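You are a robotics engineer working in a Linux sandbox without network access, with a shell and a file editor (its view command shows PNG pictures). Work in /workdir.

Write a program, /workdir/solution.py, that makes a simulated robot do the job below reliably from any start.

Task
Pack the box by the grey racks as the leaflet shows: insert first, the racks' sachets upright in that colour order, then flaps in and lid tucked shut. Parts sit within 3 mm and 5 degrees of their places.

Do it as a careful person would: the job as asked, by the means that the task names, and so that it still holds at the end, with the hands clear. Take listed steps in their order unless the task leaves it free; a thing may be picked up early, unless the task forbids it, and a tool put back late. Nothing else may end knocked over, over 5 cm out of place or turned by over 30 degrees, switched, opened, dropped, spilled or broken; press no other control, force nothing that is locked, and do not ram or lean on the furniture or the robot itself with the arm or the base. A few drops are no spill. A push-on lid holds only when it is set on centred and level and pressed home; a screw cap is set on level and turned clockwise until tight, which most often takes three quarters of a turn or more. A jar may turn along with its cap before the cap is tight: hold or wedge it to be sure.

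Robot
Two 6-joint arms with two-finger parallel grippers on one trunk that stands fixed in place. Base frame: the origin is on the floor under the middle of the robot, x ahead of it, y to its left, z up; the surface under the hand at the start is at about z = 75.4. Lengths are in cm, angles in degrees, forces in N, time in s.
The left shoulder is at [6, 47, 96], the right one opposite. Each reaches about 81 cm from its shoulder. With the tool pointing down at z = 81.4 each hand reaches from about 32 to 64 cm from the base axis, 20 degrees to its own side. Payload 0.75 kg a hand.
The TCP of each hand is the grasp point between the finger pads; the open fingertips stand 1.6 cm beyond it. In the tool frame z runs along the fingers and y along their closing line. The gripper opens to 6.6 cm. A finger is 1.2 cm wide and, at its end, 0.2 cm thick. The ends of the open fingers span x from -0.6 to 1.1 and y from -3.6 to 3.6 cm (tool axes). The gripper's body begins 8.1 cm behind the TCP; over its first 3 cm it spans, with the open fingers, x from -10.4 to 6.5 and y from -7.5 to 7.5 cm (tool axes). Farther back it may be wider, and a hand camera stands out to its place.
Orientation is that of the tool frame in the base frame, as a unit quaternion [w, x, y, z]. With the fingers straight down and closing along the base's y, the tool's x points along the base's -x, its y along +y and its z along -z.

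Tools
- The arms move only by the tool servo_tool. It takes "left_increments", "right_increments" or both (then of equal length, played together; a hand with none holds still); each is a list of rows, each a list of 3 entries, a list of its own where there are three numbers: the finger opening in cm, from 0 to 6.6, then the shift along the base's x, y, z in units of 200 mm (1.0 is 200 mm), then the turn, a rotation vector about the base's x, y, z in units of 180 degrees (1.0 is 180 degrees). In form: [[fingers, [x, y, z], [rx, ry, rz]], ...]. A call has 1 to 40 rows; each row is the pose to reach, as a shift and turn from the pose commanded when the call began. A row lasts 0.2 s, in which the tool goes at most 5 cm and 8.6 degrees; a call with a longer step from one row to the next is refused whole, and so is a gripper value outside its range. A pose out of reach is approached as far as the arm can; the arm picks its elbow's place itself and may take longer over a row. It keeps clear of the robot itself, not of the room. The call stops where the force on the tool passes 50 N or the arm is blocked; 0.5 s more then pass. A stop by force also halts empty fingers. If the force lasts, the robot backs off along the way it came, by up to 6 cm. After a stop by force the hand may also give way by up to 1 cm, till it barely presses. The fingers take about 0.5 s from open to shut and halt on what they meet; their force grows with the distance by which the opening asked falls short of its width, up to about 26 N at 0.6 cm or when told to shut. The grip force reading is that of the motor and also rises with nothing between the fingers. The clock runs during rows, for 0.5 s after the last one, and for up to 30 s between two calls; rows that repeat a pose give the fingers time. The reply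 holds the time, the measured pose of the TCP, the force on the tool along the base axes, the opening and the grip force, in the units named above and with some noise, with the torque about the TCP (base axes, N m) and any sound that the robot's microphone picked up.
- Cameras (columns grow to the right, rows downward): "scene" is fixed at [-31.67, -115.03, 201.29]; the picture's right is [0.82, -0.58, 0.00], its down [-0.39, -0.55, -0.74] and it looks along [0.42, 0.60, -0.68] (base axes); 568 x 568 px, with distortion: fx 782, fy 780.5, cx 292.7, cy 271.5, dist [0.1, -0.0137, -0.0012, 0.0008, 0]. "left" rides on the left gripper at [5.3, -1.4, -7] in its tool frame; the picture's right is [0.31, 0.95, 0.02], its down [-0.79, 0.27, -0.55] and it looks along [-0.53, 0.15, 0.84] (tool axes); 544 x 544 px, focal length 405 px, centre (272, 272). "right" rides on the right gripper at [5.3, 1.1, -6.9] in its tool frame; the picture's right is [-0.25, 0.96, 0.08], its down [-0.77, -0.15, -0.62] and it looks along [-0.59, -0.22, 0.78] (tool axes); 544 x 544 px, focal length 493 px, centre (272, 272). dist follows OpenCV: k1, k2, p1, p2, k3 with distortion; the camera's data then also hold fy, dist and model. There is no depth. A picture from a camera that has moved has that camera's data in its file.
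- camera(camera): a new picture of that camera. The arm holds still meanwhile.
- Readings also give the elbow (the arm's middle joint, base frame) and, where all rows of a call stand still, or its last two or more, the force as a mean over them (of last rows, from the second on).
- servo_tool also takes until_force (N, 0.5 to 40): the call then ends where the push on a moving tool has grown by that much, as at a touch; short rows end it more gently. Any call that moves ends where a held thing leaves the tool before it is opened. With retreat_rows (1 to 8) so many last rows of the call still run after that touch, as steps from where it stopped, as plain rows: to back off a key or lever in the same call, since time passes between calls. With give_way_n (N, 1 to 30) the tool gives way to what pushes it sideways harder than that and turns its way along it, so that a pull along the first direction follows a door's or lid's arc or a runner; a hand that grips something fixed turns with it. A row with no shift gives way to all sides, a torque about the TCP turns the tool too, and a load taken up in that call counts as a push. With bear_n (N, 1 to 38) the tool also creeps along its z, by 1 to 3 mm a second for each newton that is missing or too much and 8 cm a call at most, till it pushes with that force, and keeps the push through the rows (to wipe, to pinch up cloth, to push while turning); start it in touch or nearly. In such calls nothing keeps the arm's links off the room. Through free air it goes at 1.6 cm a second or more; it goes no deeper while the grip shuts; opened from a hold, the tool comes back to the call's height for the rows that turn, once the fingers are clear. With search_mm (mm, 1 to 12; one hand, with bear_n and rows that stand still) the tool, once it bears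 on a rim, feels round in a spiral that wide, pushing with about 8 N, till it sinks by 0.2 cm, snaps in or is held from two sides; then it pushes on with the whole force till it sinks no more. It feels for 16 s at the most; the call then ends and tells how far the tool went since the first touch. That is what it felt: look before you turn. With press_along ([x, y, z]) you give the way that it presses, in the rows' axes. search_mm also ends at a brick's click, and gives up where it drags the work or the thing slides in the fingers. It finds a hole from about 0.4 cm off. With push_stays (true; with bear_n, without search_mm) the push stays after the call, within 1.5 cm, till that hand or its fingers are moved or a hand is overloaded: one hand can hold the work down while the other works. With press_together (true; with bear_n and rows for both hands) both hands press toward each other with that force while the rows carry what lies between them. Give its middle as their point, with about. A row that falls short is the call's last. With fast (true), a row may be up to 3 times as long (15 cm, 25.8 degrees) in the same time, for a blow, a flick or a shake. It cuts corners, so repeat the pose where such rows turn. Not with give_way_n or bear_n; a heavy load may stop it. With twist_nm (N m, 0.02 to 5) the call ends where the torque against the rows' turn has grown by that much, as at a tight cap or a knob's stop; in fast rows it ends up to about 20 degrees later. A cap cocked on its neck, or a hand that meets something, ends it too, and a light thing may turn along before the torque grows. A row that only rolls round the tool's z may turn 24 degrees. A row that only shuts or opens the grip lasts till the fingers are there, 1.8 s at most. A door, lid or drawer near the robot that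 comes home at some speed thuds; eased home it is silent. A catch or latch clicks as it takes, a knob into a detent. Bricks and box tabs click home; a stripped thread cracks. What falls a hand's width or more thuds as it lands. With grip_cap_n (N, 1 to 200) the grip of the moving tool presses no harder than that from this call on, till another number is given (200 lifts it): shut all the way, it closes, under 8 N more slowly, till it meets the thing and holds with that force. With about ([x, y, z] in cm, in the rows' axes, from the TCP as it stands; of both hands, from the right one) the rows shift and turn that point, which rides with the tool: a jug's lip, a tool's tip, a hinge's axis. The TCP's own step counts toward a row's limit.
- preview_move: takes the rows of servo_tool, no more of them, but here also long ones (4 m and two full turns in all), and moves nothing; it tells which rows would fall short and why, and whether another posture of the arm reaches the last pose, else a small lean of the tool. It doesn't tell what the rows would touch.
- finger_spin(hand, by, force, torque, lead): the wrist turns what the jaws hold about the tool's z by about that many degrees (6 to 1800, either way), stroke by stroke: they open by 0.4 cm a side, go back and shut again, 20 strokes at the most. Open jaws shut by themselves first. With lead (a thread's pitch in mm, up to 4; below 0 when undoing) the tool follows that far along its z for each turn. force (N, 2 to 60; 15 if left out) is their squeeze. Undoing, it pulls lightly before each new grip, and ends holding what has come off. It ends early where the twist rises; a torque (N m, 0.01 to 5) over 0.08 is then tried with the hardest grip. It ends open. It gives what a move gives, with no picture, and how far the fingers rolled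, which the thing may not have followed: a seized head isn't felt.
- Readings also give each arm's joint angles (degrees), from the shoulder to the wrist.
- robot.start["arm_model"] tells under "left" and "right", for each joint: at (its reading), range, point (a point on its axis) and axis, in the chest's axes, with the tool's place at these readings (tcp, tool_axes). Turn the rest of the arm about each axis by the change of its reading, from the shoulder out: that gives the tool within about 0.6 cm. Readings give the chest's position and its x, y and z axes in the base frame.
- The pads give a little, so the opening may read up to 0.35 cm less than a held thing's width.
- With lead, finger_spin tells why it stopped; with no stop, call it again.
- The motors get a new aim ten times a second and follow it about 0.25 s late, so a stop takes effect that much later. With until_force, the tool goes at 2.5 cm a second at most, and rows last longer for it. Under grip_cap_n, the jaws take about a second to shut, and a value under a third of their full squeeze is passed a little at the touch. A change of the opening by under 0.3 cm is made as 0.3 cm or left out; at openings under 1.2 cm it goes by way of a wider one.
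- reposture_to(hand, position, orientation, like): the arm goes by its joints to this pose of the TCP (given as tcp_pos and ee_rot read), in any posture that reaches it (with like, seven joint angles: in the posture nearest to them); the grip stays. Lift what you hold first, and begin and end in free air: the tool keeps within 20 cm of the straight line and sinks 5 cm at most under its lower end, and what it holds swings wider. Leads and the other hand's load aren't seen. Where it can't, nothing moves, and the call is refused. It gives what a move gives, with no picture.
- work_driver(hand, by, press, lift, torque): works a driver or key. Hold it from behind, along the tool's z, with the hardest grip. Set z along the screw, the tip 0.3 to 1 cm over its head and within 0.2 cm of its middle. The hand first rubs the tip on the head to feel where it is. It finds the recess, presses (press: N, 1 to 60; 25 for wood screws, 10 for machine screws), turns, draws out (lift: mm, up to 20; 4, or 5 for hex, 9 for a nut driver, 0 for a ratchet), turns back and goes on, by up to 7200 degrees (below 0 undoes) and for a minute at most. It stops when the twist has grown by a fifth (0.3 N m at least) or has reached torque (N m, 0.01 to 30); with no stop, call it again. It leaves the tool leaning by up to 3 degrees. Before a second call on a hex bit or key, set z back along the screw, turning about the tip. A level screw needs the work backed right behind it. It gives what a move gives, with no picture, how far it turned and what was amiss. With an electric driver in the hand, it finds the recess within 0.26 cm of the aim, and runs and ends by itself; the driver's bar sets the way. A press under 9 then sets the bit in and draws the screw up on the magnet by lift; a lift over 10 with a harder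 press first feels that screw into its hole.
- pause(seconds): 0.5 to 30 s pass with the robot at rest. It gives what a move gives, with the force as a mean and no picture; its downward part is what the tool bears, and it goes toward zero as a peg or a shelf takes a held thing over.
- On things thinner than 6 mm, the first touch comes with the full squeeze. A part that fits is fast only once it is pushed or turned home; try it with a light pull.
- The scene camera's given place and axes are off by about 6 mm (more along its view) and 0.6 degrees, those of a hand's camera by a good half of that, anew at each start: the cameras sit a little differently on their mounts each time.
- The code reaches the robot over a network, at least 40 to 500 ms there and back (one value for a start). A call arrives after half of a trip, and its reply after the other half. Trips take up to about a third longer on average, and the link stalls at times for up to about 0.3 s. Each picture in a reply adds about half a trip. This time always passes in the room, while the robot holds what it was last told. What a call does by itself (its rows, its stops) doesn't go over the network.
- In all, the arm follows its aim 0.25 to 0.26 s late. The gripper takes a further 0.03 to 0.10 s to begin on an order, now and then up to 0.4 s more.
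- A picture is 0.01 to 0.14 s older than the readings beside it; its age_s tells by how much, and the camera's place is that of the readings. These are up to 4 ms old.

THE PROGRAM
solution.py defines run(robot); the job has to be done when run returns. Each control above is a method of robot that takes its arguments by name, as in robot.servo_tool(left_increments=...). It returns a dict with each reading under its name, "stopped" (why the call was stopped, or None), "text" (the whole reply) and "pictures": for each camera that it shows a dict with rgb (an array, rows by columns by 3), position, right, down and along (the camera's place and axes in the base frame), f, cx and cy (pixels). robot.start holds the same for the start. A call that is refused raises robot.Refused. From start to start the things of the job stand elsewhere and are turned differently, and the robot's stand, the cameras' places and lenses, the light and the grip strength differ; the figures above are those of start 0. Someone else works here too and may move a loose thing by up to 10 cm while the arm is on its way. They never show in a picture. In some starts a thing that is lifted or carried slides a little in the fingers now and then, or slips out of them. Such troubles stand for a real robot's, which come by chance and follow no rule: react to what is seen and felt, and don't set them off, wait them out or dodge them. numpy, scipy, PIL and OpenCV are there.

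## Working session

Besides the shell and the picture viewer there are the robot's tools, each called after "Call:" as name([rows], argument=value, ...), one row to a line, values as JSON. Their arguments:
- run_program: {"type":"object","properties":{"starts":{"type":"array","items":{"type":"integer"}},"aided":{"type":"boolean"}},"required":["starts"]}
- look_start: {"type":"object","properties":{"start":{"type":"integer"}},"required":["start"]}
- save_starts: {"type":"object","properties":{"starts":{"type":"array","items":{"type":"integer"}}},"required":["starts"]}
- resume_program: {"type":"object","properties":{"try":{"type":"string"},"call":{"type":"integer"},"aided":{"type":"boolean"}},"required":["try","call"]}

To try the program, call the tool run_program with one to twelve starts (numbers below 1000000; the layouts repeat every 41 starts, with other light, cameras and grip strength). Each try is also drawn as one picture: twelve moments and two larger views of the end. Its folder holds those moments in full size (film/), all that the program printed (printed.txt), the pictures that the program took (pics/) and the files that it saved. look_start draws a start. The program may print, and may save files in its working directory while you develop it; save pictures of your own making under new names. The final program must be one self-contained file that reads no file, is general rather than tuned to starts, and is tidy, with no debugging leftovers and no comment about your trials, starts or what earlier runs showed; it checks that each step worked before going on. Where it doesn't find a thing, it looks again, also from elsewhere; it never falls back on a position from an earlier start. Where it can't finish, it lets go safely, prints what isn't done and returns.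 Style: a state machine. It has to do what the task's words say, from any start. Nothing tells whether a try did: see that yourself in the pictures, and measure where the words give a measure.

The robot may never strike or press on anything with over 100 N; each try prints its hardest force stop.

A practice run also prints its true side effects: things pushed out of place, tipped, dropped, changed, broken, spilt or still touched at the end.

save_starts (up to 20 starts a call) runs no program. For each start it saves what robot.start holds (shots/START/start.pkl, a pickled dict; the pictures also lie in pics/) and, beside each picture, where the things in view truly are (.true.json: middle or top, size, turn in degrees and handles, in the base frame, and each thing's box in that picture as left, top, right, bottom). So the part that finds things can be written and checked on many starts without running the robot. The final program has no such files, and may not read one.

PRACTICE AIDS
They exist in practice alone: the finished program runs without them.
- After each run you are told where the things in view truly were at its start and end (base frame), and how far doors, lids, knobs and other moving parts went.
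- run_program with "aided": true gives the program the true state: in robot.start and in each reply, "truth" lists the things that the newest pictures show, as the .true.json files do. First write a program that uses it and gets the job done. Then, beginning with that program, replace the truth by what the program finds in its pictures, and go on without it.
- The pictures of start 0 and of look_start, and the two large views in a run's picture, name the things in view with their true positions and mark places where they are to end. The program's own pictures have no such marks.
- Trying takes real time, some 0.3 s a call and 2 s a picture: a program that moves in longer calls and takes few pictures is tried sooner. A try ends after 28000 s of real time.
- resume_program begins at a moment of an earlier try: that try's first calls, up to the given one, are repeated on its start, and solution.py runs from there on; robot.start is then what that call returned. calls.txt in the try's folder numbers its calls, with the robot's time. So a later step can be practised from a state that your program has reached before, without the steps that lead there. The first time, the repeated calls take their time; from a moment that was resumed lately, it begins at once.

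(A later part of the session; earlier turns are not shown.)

```bash
cd /workdir && cat src/10_geom.py src/20_shapes.py src/40_arms.py
```

```text
import copy
import itertools
from collections import Counter
from dataclasses import dataclass
from functools import cached_property

import cv2
import numpy as np
from scipy.optimize import linear_sum_assignment
from scipy.spatial.transform import Rotation

HANDS = ("left", "right")
SIDE = {"left": 1, "right": -1}
OTHER = {"left": "right", "right": "left"}


# ---------------------------------------------------------------- geometry
# A pose is a 4 x 4 matrix. Lengths are in cm and angles in degrees.

def pose(turn=(0, 0, 0), at=(0, 0, 0)):
    """The pose with this rotation vector and this origin."""
    T = np.eye(4)
    T[:3, :3] = cv2.Rodrigues(np.radians(np.asarray(turn, float)))[0]
    T[:3, 3] = at
    return T


def shift(x=0.0, y=0.0, z=0.0):
    return pose(at=(x, y, z))


def rot_x(angle):
    return pose((angle, 0, 0))


def rot_y(angle):
    return pose((0, angle, 0))


def rot_z(angle):
    return pose((0, 0, angle))


def inv(T):
    return np.linalg.inv(T)


def apply(T, points):
    return np.asarray(points, float) @ T[:3, :3].T + T[:3, 3]


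def turn_of(T):
    return Rotation.from_matrix(T[:3, :3]).as_rotvec(degrees=True)


def yaw_of(T):
    """The heading of a pose, taken from its y axis so that pitch doesn't matter."""
    return np.degrees(np.arctan2(-T[0, 1], T[1, 1]))


def wrap(angle, period=360):
    return (angle + period / 2) % period - period / 2


def norm(v):
    return np.linalg.norm(v, axis=-1)


def unit(v):
    return v / (norm(v)[..., None] + 1e-12)


def moved(T, by=(0, 0, 0), turn=(0, 0, 0)):
    """T shifted along the base axes and turned about its own origin."""
    out = pose(turn) @ T
    out[:3, 3] = T[:3, 3] + by
    return out


def gap(A, B):
    """The shift and the turn (base axes) that lead from A to B."""
    return B[:3, 3] - A[:3, 3], turn_of(B @ inv(A))


def pointing(yaw=0.0, pitch=0.0):
    """Fingers down, swung forward by pitch and then turned to the left by yaw."""
    return rot_z(yaw) @ rot_y(180 - pitch)


def read_pose(reply, hand):
    w, x, y, z = reply[hand + "_ee_rot"]
    return pose(Rotation.from_quat([x, y, z, w]).as_rotvec(degrees=True), reply[hand + "_tcp_pos"])


# ---------------------------------------------------------------- the things' shapes
# Sizes are nominal: the common scale of box, insert, racks and sachets is measured.
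# Box axes: origin in the middle of its foot, x toward the lid's hinge, y to the left.

BOX_X, BOX_Y, BOX_Z = 5.2, 6.98, 6.6
LID_HINGE = np.array([5.21, 0.0, 6.75])
LID_LENGTH, TUCK_LENGTH, FLAP_LENGTH = 10.17, 1.93, 2.5
LID_OPEN, TUCK_OPEN, FLAP_OPEN = 115.0, 37.0, 118.0
RIB_PITCH, RIB_X, RIB_FLANK, RIB_TOP = 1.268, 2.2, 2.39, 2.7
INSERT_X, INSERT_Y = 4.88, 6.69
SACHET_X, SACHET_HEIGHT, SACHET_FACE = 4.62, 5.9, 5.7
RACK_FLOOR, RACK_PITCH, BOX_FLOOR, SEAT_FLOOR = 0.82, 3.09, 0.16, 0.35
HUES = {"red": 1, "orange": 23, "yellow": 48, "green": 105, "purple": -78}
LEAFLET_Y, LEAFLET_TOP, LEAFLET_LEAN = 21.2, 30.6, 15.0
LEAFLET_CELL, LEAFLET_ROWS = 10.3, (27.5, 18.5, 9.55)


class Shape:
    """Straight edges to look for, and the parallelograms that may hide them."""

    def __init__(self, edges, faces=(), step=0.4):
        self.edges = edges = np.asarray(edges, float)
        span = edges[:, 1] - edges[:, 0]
        counts = np.maximum(1, np.rint(norm(span) / step)).astype(int)
        self.edge = np.repeat(np.arange(len(edges)), counts)
        part = np.concatenate([(np.arange(n) + 0.5) / n for n in counts])
        self.points = edges[self.edge, 0] + part[:, None] * span[self.edge]
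        self.along = unit(span)[self.edge]
        self.faces = faces = np.asarray(faces, float).reshape(-1, 3, 3)
        u, v = faces[:, 1] - faces[:, 0], faces[:, 2] - faces[:, 0]
        self.corners = faces[:, 0]
        self.to_face = np.linalg.inv(np.stack([u, v, unit(np.cross(u, v))], 2))

    def hides(self, points, eye):
        a = np.einsum("fij,nfj->nfi", self.to_face, points[:, None] - self.corners)
        b = np.einsum("fij,fj->fi", self.to_face, eye - self.corners)
        beyond = (a[..., 2] * b[:, 2] < 0) & (np.abs(a[..., 2]) > 0.07)
        hit = a[..., :2] + a[..., 2:] / (a[..., 2:] - b[:, 2:] + 1e-12) * (b[:, :2] - a[..., :2])
        return (beyond & ((hit > 0) & (hit < 1)).all(-1)).any(1)


def both_sides(items):
    items = np.asarray(items, float)
    return list(items) + list(items * [1, -1, 1])


def lid_pose(angle):
    """Axes of the lid in the box: origin on the hinge, the lid lying along -x."""
    return pose((0, angle, 0), LID_HINGE)


def tuck_pose(angle, bend):
    """Axes of the tuck flap in the box: origin on its crease, the flap lying along -x."""
    return lid_pose(angle) @ pose((0, -bend, 0), (-LID_LENGTH, 0, 0))


def flap_parts(side, angle):
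    y = side * (BOX_Y - FLAP_LENGTH * np.cos(np.radians(angle)))
    z = BOX_Z + FLAP_LENGTH * np.sin(np.radians(angle))
    a, b, c, d = [-4.32, side * BOX_Y, 6.55], [-3.85, y, z], [4.52, y, z], [4.92, side * BOX_Y, 6.55]
    return [[a, b], [b, c], [c, d]], [[a, d, [a[0], y, z]]]


def lid_parts(angle, bend):
    hinge = LID_HINGE + [0, 6.88, 0]
    crease, tip, far = apply(tuck_pose(angle, bend), [[0, 6.9, 0], [-TUCK_LENGTH, 5.8, 0], [-TUCK_LENGTH, 6.9, 0]])
    flip = np.array([1, -1, 1])
    return (both_sides([[hinge, crease]]) + [[crease, crease * flip], [tip, tip * flip]],
            [[hinge, hinge * flip, crease], [crease, crease * flip, far]])


BOX_WALLS = [np.multiply(wall, [BOX_X * side, BOX_Y * side, BOX_Z]) for side in (1, -1)
             for wall in ([[1, -1, 0], [1, 1, 0], [1, -1, 1]], [[-1, 1, 0], [1, 1, 0], [-1, 1, 1]])]


def box_shape(empty=False, lid=(LID_OPEN, TUCK_OPEN), flaps=(FLAP_OPEN, FLAP_OPEN)):
    """The box; a lid or flaps given as None are left out."""
    x, y, z = BOX_X, BOX_Y, BOX_Z
    edges = [[[-5.12, -y, z], [-5.12, y, z]], [[x, -y, 6.7], [x, y, 6.7]], [[-x, -y, 0], [-x, y, 0]]]
    edges += both_sides([[[-x, y, 6.55], [x, y, 6.55]], [[-x, y, 0], [-5.12, y, z]], [[x, y, 0], [x, y, z]],
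                         [[-x, y + 0.08, 0.05], [x, y + 0.08, 0.05]]])
    faces = list(BOX_WALLS)
    if empty:
        edges += [[[x, -y, 0.1], [x, y, 0.1]]] + both_sides([[[-x, y - 0.08, 0.15], [x, y - 0.08, 0.15]]])
    parts = [flap_parts(side, angle) for side, angle in zip((1, -1), flaps or ())]
    for more_edges, more_faces in parts + ([lid_parts(*lid)] if lid else []):
        edges += more_edges
        faces += more_faces
    return Shape(edges, faces)


def insert_shape(in_box=False):
    edges, faces = [], []
    for y, s in itertools.product(RIB_PITCH * np.arange(-5, 6), (1, -1)):
        top, flank, x = y + s * 0.11, y + s * 0.275, RIB_X
        edges += [[[-x, top, RIB_TOP], [x, top, RIB_TOP]], [[-x, flank, RIB_FLANK], [x, flank, RIB_FLANK]]]
        edges += [[[end, flank, 0.3], [end, flank, RIB_FLANK]] for end in (x, -x)]
        faces += [[[-x - 0.02, flank, 0], [x + 0.02, flank, 0], [-x - 0.02, flank, RIB_FLANK]],
                  [[-x, flank, RIB_FLANK], [x, flank, RIB_FLANK], [-x, top, RIB_TOP]]]
    for x in (INSERT_X, -INSERT_X):
        edges += [[[x, -INSERT_Y, 0.05], [x, INSERT_Y, 0.05]]]
        edges += both_sides([[[x, INSERT_Y, 0.05], [np.sign(x) * RIB_X, INSERT_Y, 0.05]]])
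    return Shape(edges, faces + (BOX_WALLS if in_box else []), 0.5)


def on_leaflet(points):
    """Points on the leaflet's face, given as (to the left, up), in the axes of its foot."""
    return apply(rot_y(LEAFLET_LEAN), np.insert(np.asarray(points, float), 0, 0, axis=-1))


def leaflet_shape():
    edges = [[[left, 0.8], [left, LEAFLET_ROWS[0]]] for left in LEAFLET_CELL * np.arange(-1, 2)]
    edges += [[[left, 0], [left, LEAFLET_TOP]] for left in (LEAFLET_Y, -LEAFLET_Y)]
    edges += [[[20.5, up], [-20.5, up]] for up in (0, LEAFLET_TOP) + LEAFLET_ROWS]
    return Shape(on_leaflet(edges), step=0.8)


def rack_seat(slot):
    """A sachet's pose in its rack. A sachet's origin is the middle of its top edge."""
    return shift(0, (2 - slot) * RACK_PITCH, RACK_FLOOR + SACHET_HEIGHT)


def box_seat(slot):
    return shift(0, (4.5 - slot) * RIB_PITCH, SEAT_FLOOR + SACHET_HEIGHT)


def sachet_shape(depth):
    """A sachet's outline down to this depth."""
    a, b, c, d = ([x, 0, z] for x, z in ((-SACHET_X, -depth), (-SACHET_X, 0), (SACHET_X, 0), (SACHET_X, -depth)))
    return Shape([[a, b], [b, c], [c, d]] + [[d, a]] * (depth == SACHET_HEIGHT), step=0.3)


def finger_shape(opening):
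    """The fingers' outline in tool axes, running so that the finger is always on the same side."""
    edges = np.array([[[1.203, 1.189, -0.6], [0.757, 0.231, 1.6]],
                      [[0.757, 0, 1.6], [-0.211, 0, 1.6]],
                      [[-0.211, 0, 1.6], [-1.502, 0.357, -2.0]]]) + [0, opening / 2, 0]
    return Shape(list(edges) + list(edges[:, ::-1] * [1, -1, 1]), step=0.15)


# Two convex pieces of a finger, from its gripping face outward (tool axes).
FINGER_PIECES = (
    [[0.76, 0, 1.6], [0.76, 0.23, 1.6], [-0.21, 0, 1.6], [1.85, 0.1, -3.7], [1.85, 2.55, -3.7], [-2.1, 0.5, -3.7]],
    [[1.9, 0.2, -3.4], [1.9, 3.2, -3.4], [-2.1, 0.5, -3.7], [2.4, 0.4, -6.5], [2.4, 3.6, -6.5], [-3.3, 0.85, -7.0]],
)
FINGER_BACK = np.array([[0.76, 0.23, 1.6], [1.85, 2.55, -3.7]])

EMPTY_BOX = box_shape(empty=True)
OPEN_BOX = box_shape()
BOX_AND_LID = box_shape(flaps=None)
BOX_BODY = box_shape(lid=None, flaps=None)
INSERT = insert_shape()
RIBS = insert_shape(in_box=True)
LEAFLET = leaflet_shape()

# Where the repeating edges of insert and leaflet would go on, had they been counted wrongly.
PAST_INSERT = Shape(both_sides([[[-RIB_X, y, RIB_TOP], [RIB_X, y, RIB_TOP]] for y in 6 * RIB_PITCH + np.array([-0.1, 0.2])]))
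PAST_LEAFLET = Shape(both_sides(on_leaflet([[[23, up], [30, up]] for up in (0,) + LEAFLET_ROWS])), step=1.5)

# ---------------------------------------------------------------- the robot

class Trouble(Exception):
    """A step did not work."""


class Arm:
    """One arm's kinematics, its readings and the play that friction gives its joints."""

    JOINTS = [0, 1, 3, 4, 5, 6]

    def __init__(self, start, hand):
        model = start["arm_model"][hand]
        chest = pose(Rotation.from_matrix(np.transpose(start["chest axes"])).as_rotvec(degrees=True),
                     start["chest position"])
        self.hand = hand
        self.home = np.array(model["at"])[self.JOINTS]
        self.range = np.array(model["range"])[self.JOINTS]
        self.points = apply(chest, model["point"])[self.JOINTS]
        self.axes = unit(np.array(model["axis"])[self.JOINTS] @ chest[:3, :3].T)
        self.tool = chest @ pose(Rotation.from_matrix(np.transpose(model["tool_axes"])).as_rotvec(degrees=True),
                                 model["tcp"])
        self.shoulder, elbow, wrist = self.points[[1, 2, 4]]
        self.span = norm(elbow - self.shoulder) + norm(wrist - elbow)
        self.wrist = apply(inv(self.tool), wrist)
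        self.lead = np.zeros(6)
        self.opening = float(np.clip(start[hand + "_gripper_width"], 0, 6.6))
        self.mount = None
        self.read(start)

    def read(self, reply):
        """Take the joint angles from a reply, sharpened by the finer reading of the tool's pose."""
        joints = np.array(reply[self.hand + "_joint angles"])[self.JOINTS]
        T, J = self.forward(joints, slopes=True)
        weights = np.array([50, 50, 50, 8, 8, 8])
        A = np.vstack([J * weights[:, None], 20 * np.eye(6)])
        b = np.r_[np.concatenate(gap(T, read_pose(reply, self.hand))) * weights, np.zeros(6)]
        self.joints = joints + np.linalg.lstsq(A, b, rcond=None)[0]
        self.width = reply[self.hand + "_gripper_width"]
        self.squeezes = reply[self.hand + "_grip_force"] > 2
        self.reading = read_pose(reply, self.hand)

    def forward(self, joints, slopes=False):
        T, axes, points = np.eye(4), [], []
        for axis, point, angle in zip(self.axes, self.points, joints - self.home):
            axes.append(T[:3, :3] @ axis)
            points.append(apply(T, point))
            link = pose(axis * angle)
            link[:3, 3] = point - link[:3, :3] @ point
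            T = T @ link
        T = T @ self.tool
        if not slopes:
            return T
        return T, np.hstack([np.radians(np.cross(axes, T[:3, 3] - points)), axes]).T

    def inverse(self, goal, joints):
        """The joint angles near the given ones that reach the goal, or None."""
        weights = np.array([1, 1, 1, 0.3, 0.3, 0.3])
        for _ in range(40):
            T, J = self.forward(joints, slopes=True)
            error, J = np.concatenate(gap(T, goal)) * weights, J * weights[:, None]
            if norm(error) < 0.003:
                return joints
            step = np.linalg.solve(J.T @ J + 1e-5 * np.eye(6), J.T @ error)
            joints = np.clip(joints + step * min(1, 15 / np.abs(step).max()), self.range[:, 0] + 3, self.range[:, 1] - 3)
        return None

    def slack_in_reach(self, T):
        """How much farther the wrist could be from the shoulder."""
        return self.span - norm(apply(T, self.wrist) - self.shoulder)

    def play(self, T):
        """How far each joint's aim must lead before it moves; the shoulder's grows with its load."""
        out = norm((apply(T, self.wrist) - self.shoulder)[:2])
        return np.array([0.07, max(0.4, 0.0235 * out), 0.35, 0.15, 0.15, 0.05])

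    def aims(self, path):
        """Aims that lead each joint through the path of joint angles in spite of its play."""
        at, lead, aims = self.joints, self.lead, []
        for joints in path:
            step = joints - at
            goes = (np.abs(step) > 0.08) | (step * lead > 1e-4)
            lead = np.where(goes, np.sign(step) * self.play(self.forward(joints)), lead)
            if not aims and np.abs(lead - self.lead).max() > 0.5:
                aims.append(at + lead)
            at = np.where(goes, joints, at)
            aims.append(at + lead)
        return aims, lead


class World:
    """A Kalman filter over the arms' errors, the table's height, the scale and the things' places."""

    WOBBLE = np.array([0.07, 0.07, 0.05, 0.2, 0.2, 0.2])
    THINGS = ("box", "insert")

    def __init__(self, arms):
        self.arms = arms
        priors = {"table": ([75.2], [1.0]), "scale": ([1.0], [0.025])}
        for hand in HANDS:
            priors[hand, "joints"] = np.zeros(6), [0.6, 1.0, 1.2, 1.5, 2.5, 3.5]
            priors[hand, "base"] = np.zeros(3), [0.3, 0.3, 0.3]
            priors[hand, "wobble"] = np.zeros(6), self.WOBBLE
        for name in self.THINGS:
            priors[name] = np.zeros(3), [1, 1, 1]
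        ends = np.cumsum([len(mean) for mean, _ in priors.values()])
        self.part = {key: slice(end - len(priors[key][0]), end) for key, end in zip(priors, ends)}
        self.x = np.concatenate([mean for mean, _ in priors.values()])
        self.P = spread(*np.concatenate([sigma for _, sigma in priors.values()]))

    @property
    def scale(self):
        return self.x[self.part["scale"]][0]

    @property
    def table(self):
        return self.x[self.part["table"]][0]

    def thing(self, name, x=None):
        x = self.x if x is None else x
        px, py, yaw = x[self.part[name]]
        return pose((0, 0, yaw), (px, py, x[self.part["table"]][0]))

    def hand(self, hand, joints=None, x=None):
        """The true pose of a hand's tool."""
        x, arm = self.x if x is None else x, self.arms[hand]
        T = arm.forward((arm.joints if joints is None else joints) + x[self.part[hand, "joints"]])
        wobble = x[self.part[hand, "wobble"]]
        return moved(T, x[self.part[hand, "base"]] + wobble[:3], wobble[3:])

    def joints_for(self, hand, T, near):
        """The joint readings at which a hand is truly at T, or None."""
        offsets, base, wobble = (self.x[self.part[hand, key]] for key in ("joints", "base", "wobble"))
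        joints = self.arms[hand].inverse(moved(T, -base - wobble[:3], -wobble[3:]), near + offsets)
        return None if joints is None else joints - offsets

    def camera(self, picture, x=None):
        return self.hand(picture.hand, picture.joints, x) @ self.arms[picture.hand].mount

    def view(self, picture, T, x=None):
        """The pose T in a picture's camera axes, in nominal lengths."""
        x = self.x if x is None else x
        seen = inv(self.camera(picture, x)) @ T
        seen[:3, 3] /= x[self.part["scale"]][0]
        return seen

    def unview(self, picture, seen):
        T = seen.copy()
        T[:3, 3] *= self.scale
        return self.camera(picture) @ T

    def fade(self, key, keep, sigmas):
        part = self.part[key]
        self.P[part, :] *= keep
        self.P[:, part] *= keep
        self.P[part, part] += spread(*sigmas)

    def hand_went(self, hand, distance):
        keep = np.exp(-distance / 25)
        self.x[self.part[hand, "wobble"]] *= keep
        self.fade((hand, "wobble"), keep, self.WOBBLE * np.sqrt(1 - keep ** 2))

    def put(self, name, T, doubt):
        """Take a thing to be about at T, whatever was known of it."""
        self.x[self.part[name]] = T[0, 3], T[1, 3], yaw_of(T)
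        self.fade(name, 0, (doubt, doubt, 5 * doubt))

    def loosen(self, name, doubt):
        self.fade(name, 1, (doubt, doubt, 5 * doubt))

    def expect(self, name, picture):
        """A thing's expected pose in a picture, its slopes by the state and its covariance."""
        expected = self.view(picture, self.thing(name))
        A = np.zeros((6, len(self.x)))
        for key in ("table", "scale", name, *((picture.hand, k) for k in ("joints", "base", "wobble"))):
            for i in range(len(self.x))[self.part[key]]:
                x = self.x.copy()
                x[i] += 1e-3
                A[:, i] = difference(expected, self.view(picture, self.thing(name, x), x)) / 1e-3
        return expected, A, A @ self.P @ A.T + spread(0.03, 0.03, 0.04, 0.2, 0.2, 0.1)

    def measure(self, name, picture, shape, least=0.6, widths=(8, 5, 3, 2, 1.2), start=None):
        """Fit a thing in a picture and learn from it if the fit is good. Gives the fit, or None."""
        expected, A, cov = self.expect(name, picture)
        fit = fit_shape(picture, shape, expected, cov, widths, start)
        if fit.support < least or fit.change @ np.linalg.solve(cov, fit.change) > 60:
            return None
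        gain = self.P @ A.T @ np.linalg.inv(cov)
        self.x += gain @ fit.change
        self.P -= gain @ (cov - fit.cov) @ gain.T
        self.P = (self.P + self.P.T) / 2
        return fit


class Rig:
    """Moves the hands to true poses and takes their pictures."""

    def __init__(self, robot):
        self.robot = robot
        self.arms = {hand: Arm(robot.start, hand) for hand in HANDS}
        self.world = World(self.arms)

    def look(self, hand):
        arm = self.arms[hand]
        raw = self.robot.camera(camera=hand)["pictures"][hand]
        picture = Picture(raw, hand, arm.joints)
        if arm.mount is None:
            axes = Rotation.from_matrix(np.column_stack([raw["right"], raw["down"], raw["along"]]))
            given = inv(arm.reading) @ pose(axes.as_rotvec(degrees=True), raw["position"])
            arm.mount = camera_on_hand(picture, given, arm.width)
            if arm.mount is None:
                raise Trouble(f"the {hand} camera doesn't show its fingers")
        for piece in FINGER_PIECES:
            for corners in both_sides([np.add(piece, [0, arm.width / 2, 0])]):
                picture.cover(apply(inv(arm.mount), corners))
        return picture

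    def path(self, hand, poses, speed):
        """Joint angles, one set a row, along straight lines through the poses; None if out of reach."""
        here, joints, path = self.world.hand(hand), self.arms[hand].joints, []
        for goal in poses:
            by, turn = gap(here, goal)
            rows = int(np.ceil(max(norm(by) / (0.2 * speed), norm(turn) / min(7.0, 0.6 * speed + 1), 1e-6)))
            for part in np.arange(1, rows + 1) / rows:
                joints = self.world.joints_for(hand, moved(here, part * by, part * turn), joints)
                if joints is None:
                    return None
                path.append(joints)
            here = goal
        return path

    def go(self, hand, *poses, **how):
        return self.go_both({hand: poses}, **how)

    def go_both(self, routes, speed=16.0, opening=None, rest=1, touching=False, **options):
        """Take each hand through its poses. Gives the reason if the robot stopped early."""
        aimed, leads, before = {}, {}, {}
        for hand, poses in routes.items():
            arm, path = self.arms[hand], self.path(hand, poses, speed)
            if path is None:
                raise Trouble(f"a place is out of the {hand} hand's reach")
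            aims, leads[hand] = arm.aims(path)
            aimed[hand] = self.within_row_limits(arm, [arm.joints + arm.lead] + aims)
            before[hand] = arm.joints
            arm.opening = arm.opening if opening is None else float(opening)
        length = max(len(aims) for aims in aimed.values()) + rest
        stopped = None
        for first in range(0, length - 1, 40):
            rows = {}
            for hand, aims in aimed.items():
                arm = self.arms[hand]
                base, *goals = [arm.forward(aims[min(i, len(aims) - 1)]) for i in range(first, min(first + 41, length))]
                rows[hand + "_increments"] = [[arm.opening, (by / 20).tolist(), (turn / 180).tolist()]
                                              for by, turn in (gap(base, goal) for goal in goals)]
            reply = self.robot.servo_tool(**rows, **options)
            for arm in self.arms.values():
                arm.read(reply)
            stopped = reply["stopped"] or ("a row fell short" if "hand out of reach" in reply["text"] else None)
            if stopped:
                break
        for hand, aims in aimed.items():
            arm = self.arms[hand]
            behind, play = aims[-1] - arm.joints, arm.play(arm.reading)
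            went = arm.joints - before[hand]
            if stopped:
                arm.lead = np.zeros(6)
            elif touching:
                arm.lead = behind
            else:
                far, slid = np.ptp(aims, axis=0) > 2 * play + 0.5, np.abs(went) > 0.12
                arm.lead = np.select([far, slid], [leads[hand], np.sign(went) * play], behind).clip(-play, play)
            self.world.hand_went(hand, np.abs(went).max())
        return stopped

    @staticmethod
    def within_row_limits(arm, aims):
        out = aims[:1]
        for a, b in zip(aims, aims[1:]):
            by, turn = gap(arm.forward(a), arm.forward(b))
            out += list(np.linspace(a, b, int(max(norm(by) / 4.6, norm(turn) / 8.0, np.abs(b - a).max() / 15)) + 2)[1:])
        return out

    def move(self, hand, *poses, **how):
        stopped = self.go(hand, *poses, **how)
        if stopped:
            raise Trouble(f"the {hand} hand was stopped: {stopped}")

    def lift(self, hand, height, **how):
        self.move(hand, moved(self.world.hand(hand), (0, 0, height)), **how)

    def settle(self, hand, goal, within):
        """Come down on the goal, and again from above until the hand is there: short steps are followed poorly."""
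        for hops in range(8):
            self.move(hand, *[moved(goal, (0, 0, 1.4))] * (hops > 0), goal, speed=4.5, rest=0)
            error = apply(rot_z(-yaw_of(goal)), gap(goal, self.world.hand(hand))[0])
            note('  settle', hand[0], hops, error)  #D
            if (np.abs(error) < np.multiply(within, 1 + 0.12 * hops)).all():
                break

    def grip(self, hand, opening, **options):
        """Work the fingers with the arm at rest. Gives the opening that they reach."""
        self.go(hand, opening=opening, rest=3, touching=True, **options)
        return self.arms[hand].width
```

```bash
cd /workdir && cat src/50_plan.py src/60_scene.py
```

```text
# ---------------------------------------------------------------- keeping clear
# What moves is a set of balls (x, y, z, radius); what stands is a list of rounded blocks.

FINGER_BALLS = np.array([[0.27, 0.2, 1.2, 0.5], [0.1, 0.5, 0, 0.9], [0, 0.9, -1.8, 1.5], [0, 1.5, -4.5, 2.2]])
BODY_BALLS = np.array([[0, 5.5, -9.5, 2.4], [0, -5.5, -9.5, 2.4], [0, 2, -9.3, 2.8], [0, -2, -9.3, 2.8],
                       [5.8, 0, -8.2, 2.9], [0, 0, -13.5, 4], [0, 0, -19, 4.5], [-5, 0, -12, 2.8], [-8.2, 0, -10.8, 3.1]])
PITCHES = (20, 25, 30, 35, 40, 45, 50)
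TUCK_OPENING = 4.0


def block(T, low, high, radius=0.0):
    return inv(T @ shift(*np.add(low, high) / 2)), np.subtract(high, low) / 2, radius


def placed(T, balls):
    return np.column_stack([apply(T, balls[:, :3]), balls[:, 3]])


def balls_at(points, radius=0.0):
    return np.insert(points, 3, radius, axis=1)


def hand_balls(opening):
    fingers = FINGER_BALLS + [0, opening / 2, 0, 0]
    return np.vstack([BODY_BALLS, fingers, fingers * [1, -1, 1, 1]])


def clearance(balls, blocks):
    """The least distance from the balls to the blocks; leading axes of balls stand for separate cases."""
    least = np.full(balls.shape[:-2], np.inf)
    for to_block, half, radius in blocks:
        out = np.abs(apply(to_block, balls[..., :3])) - half
        distance = norm(np.maximum(out, 0)) + np.minimum(out.max(-1), 0) - radius
        least = np.minimum(least, (distance - balls[..., 3]).min(-1))
    return least


def lack(value, wanted):
    return np.maximum(wanted - value, 0) ** 2


def scaled(T, scale):
    return moved(T, (scale - 1) * T[:3, 3])


def tips_at(T, yaw, pitch, depth=0.0):
    """The tool pose that puts the middle of the fingertips this far below T's origin."""
    return T @ shift(z=-depth) @ pointing(yaw, pitch) @ shift(-0.27, 0, -1.6)


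def finger_depth(thickness, pitch):
    """How deep the middle of the fingertips lies below the level at which a finger has grown so thick."""
    return (thickness - 0.23) / 0.43 * np.cos(np.radians(pitch + 11.5)) - 0.49 * np.sin(np.radians(pitch))


def between(A, B, step=1.5):
    by, turn = gap(A, B)
    count = int(max(norm(by) / step, norm(turn) / (5 * step))) + 1
    return [moved(A, part * by, part * turn) for part in np.arange(1, count + 1) / count]


def along(poses, step=1.5):
    return [T for A, B in zip(poses, poses[1:]) for T in between(A, B, step)]


def lid_block(box, scale, angle=LID_OPEN):
    return block(box @ scaled(lid_pose(angle), scale), scale * np.array([-11.8, -7, -0.8]), scale * np.array([0, 7, 0.1]))


def box_balls(scale):
    rim = np.vstack([lattice([-BOX_X, BOX_X], np.linspace(-7, 7, 7), 2), lattice(np.linspace(-4, 4.5, 5), [-7, 7], 2),
                     lattice(np.linspace(-4, 4.5, 5), [-8.2, 8.2], 8.7)])
    lid = apply(lid_pose(LID_OPEN), lattice([-4, -7, -10.2], np.linspace(-7, 7, 5), 0))
    return balls_at(scale * np.vstack([rim, lid]))


def wall_grip(box, scale, hand):
    """The tool pose that pinches the box's front wall."""
    return tips_at(box @ shift(-5.15 * scale, SIDE[hand], BOX_Z * scale), -90 * SIDE[hand], 20, 2.0)


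class Closing:
    """The tool poses for closing a box. Places are nominal and in the box's axes."""

    FLAP_HANDS = {"left": (-1, pointing(-30, 20)), "right": (-3, rot_x(25) @ pointing(-15, 35))}

    def __init__(self, box, scale):
        self.box, self.scale = box, scale

    def touch(self, place, turn, point):
        """The tool pose with this turn that puts a point of the tool at the place."""
        return self.box @ shift(*self.scale * np.array(place)) @ turn @ inv(shift(*point))

    def flap(self, hand, y, z):
        """Shut fingertips by the flap on the hand's own side."""
        x, turn = self.FLAP_HANDS[hand]
        return self.touch((x, SIDE[hand] * y, z), turn, (0.76, 0, 1.6))

    def flap_sweep(self, hand):
        return [self.flap(hand, y, z) for y, z in ((9.8, 7.9), (7.2, 8.1), (6.3, 7.8), (5.8, 7.2), (5.7, 6.7))]

    def hook(self, angle, radius=7.0, y=6.9):
        """The open left hand, its far finger behind the side edge of the lid at this angle."""
        turn = pointing(-90 - np.clip(yaw_of(self.box) - 5, 0, 20), 42)
        return self.touch(apply(lid_pose(angle), [-radius, y, 0]), turn, (0, 3.3, -1))

    def straddle(self, hand, place, opening, lean, pitch):
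        """One finger behind the other, the near one at the place, the hand leaning toward the robot."""
        turn = rot_y(-lean) @ pointing(-90 * SIDE[hand], pitch)
        return self.touch(place, turn, (0.76, -SIDE[hand] * opening / 2, 1.6))

    def drawing(self, opening, lean, z=6.7, y=5.8):
        """The left hand's near finger on its flap and the far one behind the lid."""
        return self.straddle("left", (-1.4, y, z), opening, lean, 20)

    def over_lid(self, y, z):
        return self.touch((-1.5, -y, z), self.FLAP_HANDS["right"][1], (0.27, 0, 1.6))

    def shoehorn(self, x, z, lean):
        """The right hand's near finger in front of the tuck flap and the far one on the lid."""
        return self.straddle("right", (x, -1.2, z), TUCK_OPENING * self.scale, lean, 25)

    def backstop(self, yaw, behind, aside=0.0, above=0.0):
        """The left hand's shut fingers, their flank by the lid's hinge."""
        return self.touch(LID_HINGE + (behind, 2 + aside, above), pointing(yaw, 40), (1.1, -0.95, -0.05))

    def extremes(self):
        return {"left": [self.hook(127), self.backstop(-85, 2)],
                "right": [self.flap("right", 10, 11), self.shoehorn(-7.3, 14, 12), self.shoehorn(-4, 7, 0)]}


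class Planner:
    """Chooses where the box should stand, how it gets there and how steeply each part is held."""

    def __init__(self, arms, scale, leaflet, standing, front):
        self.arms, self.scale, self.leaflet, self.front = arms, scale, leaflet, front
        self.standing = standing + [leaflet]

    def strain(self, hand, poses, blocks):
        """How badly these tool poses lack reach or room."""
        reach = min(self.arms[hand].slack_in_reach(T) for T in poses)
        room = clearance(np.vstack([placed(T, BODY_BALLS) for T in poses]), blocks)
        return 3 * lack(reach, 2.5) + 100 * lack(reach, 0.8) + 2 * lack(room, 2.0)

    def pitch_for(self, hand, source, target, box):
        """The best pitch for taking a part from source to target, and its cost."""
        blocks = [self.leaflet, lid_block(box, self.scale)]
        costs = [self.strain(hand, [tips_at(T, 0, pitch, depth) for T in (source, target) for depth in (1, -9)], blocks)
                 + ((pitch - 20) / 18) ** 2 for pitch in PITCHES]
        return PITCHES[np.argmin(costs)], min(costs)

    def backstop_yaw(self, box):
        """The more the fingers come from behind, the less the box can wedge them upward."""
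        closing, best = Closing(box, self.scale), min(-108, -90 - yaw_of(box))
        return min(np.arange(best, -65, 4), key=lambda yaw: ((yaw - best) / 40) ** 2
                   + self.strain("left", [closing.backstop(yaw, 4)], [self.leaflet]))

    def slide(self, box, goal, hands):
        """The hand and the poses by which the box is best slid to the goal, and the cost."""
        by, turn = gap(box, goal)
        outline, options = box_balls(self.scale), []
        wanted = min(1.5, clearance(placed(box, outline), self.standing))
        for x, y, part in itertools.product((0.5, 0, 1), (0.5, 0, 1), (0.5, 0, 1)):
            route = [box, moved(box, by * [x, y, 0], part * turn), goal]
            way = along(route, 2)
            room = clearance(np.array([placed(T, outline) for T in way]), self.standing).min()
            options.append((3 * lack(room, wanted) + 0.02 * len(way), route, way))
            if room >= wanted:
                break
        cost, route, way = min(options, key=lambda option: option[0])
        strain, _, hand = min((self.strain(hand, [wall_grip(T, self.scale, hand) for T in [box @ shift(z=5)] + way],
                                           [self.leaflet]), -SIDE[hand] * box[1, 3], hand) for hand in hands)
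        return hand, route[1:], cost + strain

    def work_cost(self, box, moves):
        """How awkward the job is with the box here; moves lists (hand, source, target in the box)."""
        costs = [self.pitch_for(hand, source, box @ target, box)[1] for hand, source, target in moves]
        closing = sum(self.strain(hand, poses, [self.leaflet]) for hand, poses in Closing(box, self.scale).extremes().items())
        return max(costs, default=0) + 0.1 * sum(costs) + 0.5 * closing

    def standing_cost(self, outlines):
        return (2 * lack(clearance(outlines, self.standing), 1.8) + 0.2 * lack(clearance(outlines, [self.leaflet]), 4)
                + 0.5 * lack(outlines[..., 0].min(-1), self.front))

    def place_for(self, box, moves, hands):
        """The hand and the route that bring the box to a good place, or None if it may stay."""
        spots, rough = lattice(np.arange(28, 58), np.arange(-16, 25), box[2, 3]), []
        for yaw in range(-60, 76, 5):
            cost = self.standing_cost(placed(rot_z(yaw), box_balls(self.scale)) + balls_at(spots)[:, None])
            cost += (yaw / 35) ** 2 + 0.03 * norm(spots - box[:3, 3])
            slacks = [self.arms[hand].span - norm(spots - self.arms[hand].shoulder + apply(
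                tips_at(rot_z(yaw) @ target, 0, 35, -9), self.arms[hand].wrist)) for hand, _, target in moves]
            guess = cost + 0.4 * lack(np.min(slacks, axis=0), 4.5)
            rough += [(guess[i], cost[i], pose((0, 0, yaw), spots[i])) for i in np.argsort(guess)[[0, 1, 3, 6, 10, 16, 25]]]
        least = self.standing_cost(placed(box, box_balls(self.scale))) + (yaw_of(box) / 35) ** 2
        least, best = least + self.work_cost(box, moves) - 1.0, None
        for _, cost, goal in sorted(rough, key=lambda item: item[0])[:70]:
            if cost < least:
                cost += self.work_cost(goal, moves)
            if cost < least:
                hand, route, more = self.slide(box, goal, hands)
                if cost + more < least:
                    least, best = cost + more, (hand, route)
        return best


# ---------------------------------------------------------------- the scene

@dataclass
class Sighting:
    """A pose as a camera saw it, so that it gains from all that is learnt of the arm later."""
    hand: str
    joints: np.ndarray
    seen: np.ndarray


@dataclass(eq=False)
class Sachet:
    hand: str
    hue: float
    sighting: Sighting
    rack_slot: int
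    colour: str = None
    slot: int = None
    status: str = "racked"        # then "held" and "packed", or "lost"
    offset: tuple = (0.0, 0.0)    # of its top edge from where it belongs, along and across the slot
    straightened: int = 0


OCTAHEDRON = 1.25 * np.vstack([np.eye(3), -np.eye(3)])


class Scene:
    """Knows where everything is, looks at it and takes the hands safely past it."""

    def __init__(self, rig):
        self.rig, self.world = rig, rig.world
        self.racks, self.sachets, self.known = {}, [], set()
        self.leaflet = self.insert_in_box = None
        self.loads = {hand: np.zeros((0, 4)) for hand in HANDS}
        self.shapes = {"box": EMPTY_BOX, "insert": INSERT}
        self.lid = LID_OPEN

    @property
    def box(self):
        return self.world.thing("box")

    def in_box(self, T):
        return self.box @ scaled(T, self.world.scale)

    def where(self, sighting, height=0.0):
        """A sighting as an upright pose at this nominal height."""
        T = self.world.unview(sighting, sighting.seen)
        return pose((0, 0, yaw_of(T)), (*T[:2, 3], self.world.table + height * self.world.scale))

    def top_of(self, sachet):
        return self.where(sachet.sighting, RACK_FLOOR + SACHET_HEIGHT)

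    def leaflet_foot(self):
        """The leaflet's pose and its own scale, which follows from its standing on the table."""
        eye, T = self.world.camera(self.leaflet)[:3, 3], self.world.unview(self.leaflet, self.leaflet.seen)
        stretch = (eye[2] - self.world.table) / (eye[2] - T[2, 3])
        return pose((0, 0, yaw_of(T)), eye + stretch * (T[:3, 3] - eye)), stretch * self.world.scale

    # -- what is in the way

    def leaflet_block(self):
        foot, scale = self.leaflet_foot()
        return block(foot @ rot_y(LEAFLET_LEAN), (0, -LEAFLET_Y * scale, 0), (4, LEAFLET_Y * scale, LEAFLET_TOP * scale))

    def part_blocks(self, headroom=0.0):
        """The racks and the parts that stand outside the box."""
        blocks = [block(self.where(rack), (-4, -7.8, 0), (4, 7.8, 3)) for rack in self.racks.values()]
        blocks += [block(self.top_of(sachet), (-4.7, -0.3, -6), (4.7, 0.3, headroom))
                   for sachet in self.sachets if sachet.status == "racked"]
        if "insert" in self.known:
            blocks.append(block(self.world.thing("insert"), (-5, -6.8, 0), (5, 6.8, 2.8 + headroom)))
        return blocks

    def obstacles(self, hand):
        other, scale = OTHER[hand], self.world.scale
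        blocks = self.part_blocks() + [block(shift(z=self.world.table), (0, -90, -9), (90, 90, 0))]
        blocks += [block(shift(*ball[:3]), (0, 0, 0), (0, 0, 0), ball[3] + 1)
                   for ball in placed(self.world.hand(other), self.balls(other))]
        if self.leaflet:
            blocks.append(self.leaflet_block())
        if "box" in self.known:
            blocks += [block(self.box, scale * np.array([-5.3, -8.2, 0]), scale * np.array([5.3, 8.2, 8.8])),
                       lid_block(self.box, scale, self.lid)]
        else:
            blocks.append(block(shift(z=self.world.table), (28, -20, 0), (70, 25, 18)))
        return blocks

    def balls(self, hand):
        return np.vstack([hand_balls(self.rig.arms[hand].width), self.loads[hand]])

    def travel(self, hand, goal, *then, **how):
        """Take a hand to the goal by the clearest of several ways, then straight through further poses."""
        here, arm, balls, blocks = self.world.hand(hand), self.rig.arms[hand], self.balls(hand), self.obstacles(hand)
        pitch = -np.degrees(np.arcsin((here[2, 0] + goal[2, 0]) / 2))
        middle = shift(*(here[:3, 3] + goal[:3, 3]) / 2) @ pointing((yaw_of(here) + yaw_of(goal)) / 2, pitch)
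        routes = [[middle, goal]]
        for rise, back in itertools.product((0, 4, 9, 15), (0, 6, 12)):
            top = max(here[2, 3], goal[2, 3]) + rise
            routes.append([moved(T, (x, 0, top - T[2, 3])) for T, x in ((here, 0), (middle, -back), (goal, 0))] + [goal])

        def cost(route):
            way = along([here] + route)
            room = clearance(np.array([placed(T, balls) for T in way]), blocks)
            return lack(room, 1.6).sum() + 0.03 * len(way) + 10 * lack(min(map(arm.slack_in_reach, way)), 0.7)

        for route in sorted(routes, key=cost)[:4]:
            if self.rig.path(hand, route, 16) is not None:
                if cost(route) > 3: note('  TIGHT travel', hand, float(cost(route)))  #D
                return self.rig.move(hand, *route, *then, **how)
        raise Trouble(f"the {hand} hand finds no way")

    def park(self, hand):
        y = self.where(self.racks[hand])[1, 3] + SIDE[hand] * 8
        self.travel(hand, shift(25, y, 104) @ pointing(0, 0), opening=None if len(self.loads[hand]) else 6.6)

    # -- looking

    def aimed(self, hand, target, distance, heading, pitch):
        """The tool pose whose camera sees the target between the fingertips, along this heading."""
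        eye = self.rig.arms[hand].mount[:3, 3]
        ray = unit([0.9, 0, 1.6] - eye)
        x, y, _ = apply(pointing(0, pitch), ray)
        turn = pointing(heading - np.degrees(np.arctan2(y, x)), pitch)
        return shift(*target - apply(turn, eye + distance * ray)) @ turn

    def face(self, hand, target, views, avoid=()):
        """Take the first of the views (distance, heading, pitch) that has room and is within reach."""
        blocks, arm = self.obstacles(hand) + list(avoid), self.rig.arms[hand]
        poses = [self.aimed(hand, target, *view) for view in views]
        costs = [lack(clearance(placed(T, hand_balls(6.6)), blocks), 2) + lack(arm.slack_in_reach(T), 2) + 0.02 * i
                 for i, T in enumerate(poses)]
        if min(costs) > 2.5:
            raise Trouble(f"the {hand} hand has no room for a view")
        self.travel(hand, poses[np.argmin(costs)], opening=6.6)

    def look(self, hand):
        return self.past_other_hand(self.rig.look(hand))

    def past_other_hand(self, picture):
        other = OTHER[picture.hand]
        balls = placed(inv(self.world.camera(picture)) @ self.world.hand(other), hand_balls(self.rig.arms[other].width))
        return picture.without(*(ball[:3] + ball[3] * OCTAHEDRON for ball in balls if ball[2] > 2 * ball[3]))

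    def spot(self, name, picture, reach=0.0, turn=40):
        """Learn a thing's place from a picture, searching within reach if it isn't where it was."""
        world, shape = self.world, self.shapes[name]
        if name == "box" and name in self.known and world.measure(name, picture, shape, 0.74 if reach else 0.6):
            return True
        if not reach:
            return False
        fit, quality = search_shape(picture, shape, world.view(picture, world.thing(name)),
                                    (reach, reach, 0, 0, 0, turn), PAST_INSERT if name == "insert" else None)
        note('  search', name, float(quality))  #D
        if quality < 0.66:
            return False
        if name not in self.known or not world.measure(name, picture, shape, fit.support - 0.06, (3, 2, 1.2), fit.pose):
            world.put(name, world.unview(picture, fit.pose), 3)
            return name not in self.known or bool(world.measure(name, picture, shape, 0.66, (3, 2, 1.2), fit.pose))
        return True

    def locate(self, name, hand, distance=27, heading=0, pitch=-5):
        """Look at the box or the insert until it is where it was expected, in the middle of the picture."""
        height, misses = 7 if name == "box" else 1.5, 0
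        for _ in range(6):
            before = self.world.thing(name)
            aside = [(0, 0), (0, 0), (0, 8), (0, -8), (-8, 0), (8, 0)][misses]
            views = itertools.product(distance + 7 * bool(misses) + np.array([0, 4, -3, 8]),
                                      heading - SIDE[hand] * np.array([0, 25, 50]), pitch + np.array([0, 10, 20, 30]))
            self.face(hand, before[:3, 3] + (*aside, height), views)
            if not self.spot(name, self.look(hand), 12):
                misses += 1
            elif norm(gap(before, self.world.thing(name))[0]) < 2.5 and not misses:
                return self.world.thing(name)
            else:
                misses = 0
        raise Trouble(f"the {name} can't be seen")

    def find_rack(self, hand):
        for x, y in ((27, 21), (27, 31), (27, 10), (35, 21), (20, 21), (34, 32), (34, 10)):
            self.travel(hand, shift(x, SIDE[hand] * y, 106) @ pointing(0, -8))
            picture = self.look(hand)
            below = self.world.view(picture, shift(x + 12, SIDE[hand] * y, self.world.table))
            seen, quality = search_rack(picture, below, (15, 12, 0, 0, 0, 45))
            note('  rack', hand, float(quality))  #D
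            if quality > 0.7:
                self.racks[hand] = Sighting(hand, picture.joints, seen)
                return
        raise Trouble(f"the {hand} rack can't be found")

    def find(self, name, hands, guess):
        """Search for the box or the insert round a guess until two pictures agree."""
        world, turn = self.world, 180 if name == "box" else 90
        for aside, hand in itertools.product(((0, 0), (-6, 0), (6, 0), (0, 8), (0, -8)), hands):
            world.put(name, shift(*guess + (*aside, 0)), 3)
            self.park(OTHER[hand])
            for distance in (36, 30, 33):
                before = world.thing(name)
                views = itertools.product((distance, distance + 5), (0, -SIDE[hand] * 30), (-5, 8, 20))
                self.face(hand, before[:3, 3] + (0, 0, 5 if name == "box" else 1), views)
                if not self.spot(name, self.look(hand), 12, turn):
                    break
                by, turned = gap(before, world.thing(name))
                if distance != 36 and norm(by) < 2 and abs(wrap(turned[2], 2 * turn)) < 8:
                    self.known.add(name)
                    return hand
        raise Trouble(f"the {name} can't be found")

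    def rack_views(self, hand, slots=range(5)):
        """The sachets that one view of a rack after the other shows, at a slant so that their faces are seen."""
        for heading, pitch in ((55, 5), (70, 12), (40, 15)):
            rack = self.where(self.racks[hand])
            views = itertools.product((29, 33), yaw_of(rack) + SIDE[hand] * heading * np.array([-1, -0.7, 1]), [pitch])
            self.face(hand, rack[:3, 3] + (0, 0, 4), views)
            picture, found = self.look(hand), []
            seen, quality = search_rack(picture, self.world.view(picture, rack), (10, 10, 0, 0, 0, 30), slots)
            note('  rack', hand, float(quality), difference(self.world.view(picture, rack), seen))  #D
            if quality < 0.5:
                continue
            self.racks[hand] = Sighting(hand, picture.joints, seen)
            for slot, out in enumerate((0.5, 0, 0, 0, -0.5)):
                seat, spans = seen @ rack_seat(slot) @ shift(y=out), (2.7, 1.1 + abs(out), 0, 0, 0, 8)
                T, quality = max((search_sachet(picture, hue, seat, spans) for hue in HUES.values()), key=lambda m: m[1])
                hue, _ = hue_at(picture, apply(T, lattice(np.linspace(-4, 4, 30), 0, [-0.25, -0.45])))
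                note('  sachet', hand, slot, float(quality), float(hue)); mark(picture, T)  #D
                if quality > 0.25:
                    found.append(Sachet(hand, hue, Sighting(hand, picture.joints, T), slot))
            yield found

    def find_sachets(self, hand):
        for found in self.rack_views(hand):
            if len(found) == 5:
                return found
        raise Trouble(f"the {hand} rack doesn't show five sachets")

    def find_in_rack(self, wanted):
        """Look over a rack anew, in case it or its sachets have moved. Tells whether the wanted sachet is in it."""
        others = [s for s in self.sachets if s.hand == wanted.hand and s.status == "racked" and s is not wanted]
        for found in self.rack_views(wanted.hand, [sachet.rack_slot for sachet in others + [wanted]]):
            for sachet in others + [wanted]:
                alike = [seen for seen in found if abs(wrap(seen.hue - sachet.hue)) < 0.6 * hue_tolerance(sachet.hue)[0]]
                if alike:
                    seen = min(alike, key=lambda seen: abs(seen.rack_slot - sachet.rack_slot))
                    found.remove(seen)
                    sachet.sighting, sachet.rack_slot = seen.sighting, seen.rack_slot
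            if alike:
                return True
        return False

    def view_leaflet(self, foot, point, heading, pitch):
        views = [(distance, heading, pitch) for distance in (38, 34, 42)]
        self.face("right", apply(foot, on_leaflet(point * [0.8, 1] - [0, 5])), views)
        return self.look("right")

    def read_leaflet(self):
        """The colour order, from the icons in the corners of the leaflet's steps 3 to 7."""
        icons = np.array([[(1 - step % 4) * LEAFLET_CELL + 1.15, LEAFLET_ROWS[step // 4] - 1] for step in range(2, 7)])
        window, world = lattice(np.arange(-0.9, 1, 0.07), np.arange(-0.9, 1, 0.07), 0)[:, :2], self.world
        guess = shift(*self.where(self.racks["right"])[:3, 3] + (10, -10, 0))
        for aside, heading, pitch in ((0, 0, 35), (5, -10, 40), (-5, 10, 30), (0, -20, 35), (10, 0, 42), (-10, 0, 28)):
            picture, hues = self.view_leaflet(guess @ shift(y=aside), icons.mean(0), heading, pitch), {}
            fit, quality = search_shape(picture, LEAFLET, world.view(picture, guess), (7, 12, 3, 0, 0, 12), PAST_LEAFLET)
            note('  leaflet', float(quality)); mark(picture, fit.pose, LEAFLET)  #D
            if quality < 0.62:
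                continue
            self.leaflet = Sighting("right", picture.joints, fit.pose)
            for looks_left in (3, 2, 1, 0):
                for i, icon in enumerate(icons):
                    points = apply(fit.pose, on_leaflet(icon + window))
                    if fit.support > 0.62 and picture.shows(picture.project(points)).all():
                        hues.setdefault(i, icon_hue(picture, points))
                hidden = [icon for i, icon in enumerate(icons) if i not in hues]
                if not hidden or not looks_left:
                    break
                picture = self.view_leaflet(self.leaflet_foot()[0], hidden[0], heading, pitch)
                expected = world.view(picture, world.unview(self.leaflet, self.leaflet.seen))
                fit, _ = search_shape(picture, LEAFLET, expected, (0, 3, 3, 0, 0, 0), tries=3)
                note('  leaflet again', float(fit.support)); mark(picture, fit.pose, LEAFLET)  #D
            if not hidden:
                hues = [hues[i] for i in range(5)]
                order = name_colours(hues, 1)
                note('  icons', np.array(hues))  #D
                if all(abs(wrap(hue - HUES[name])) < 0.7 * hue_tolerance(hue)[0] for hue, name in zip(hues, order)):
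                    return order
        raise Trouble("the leaflet can't be read")
```

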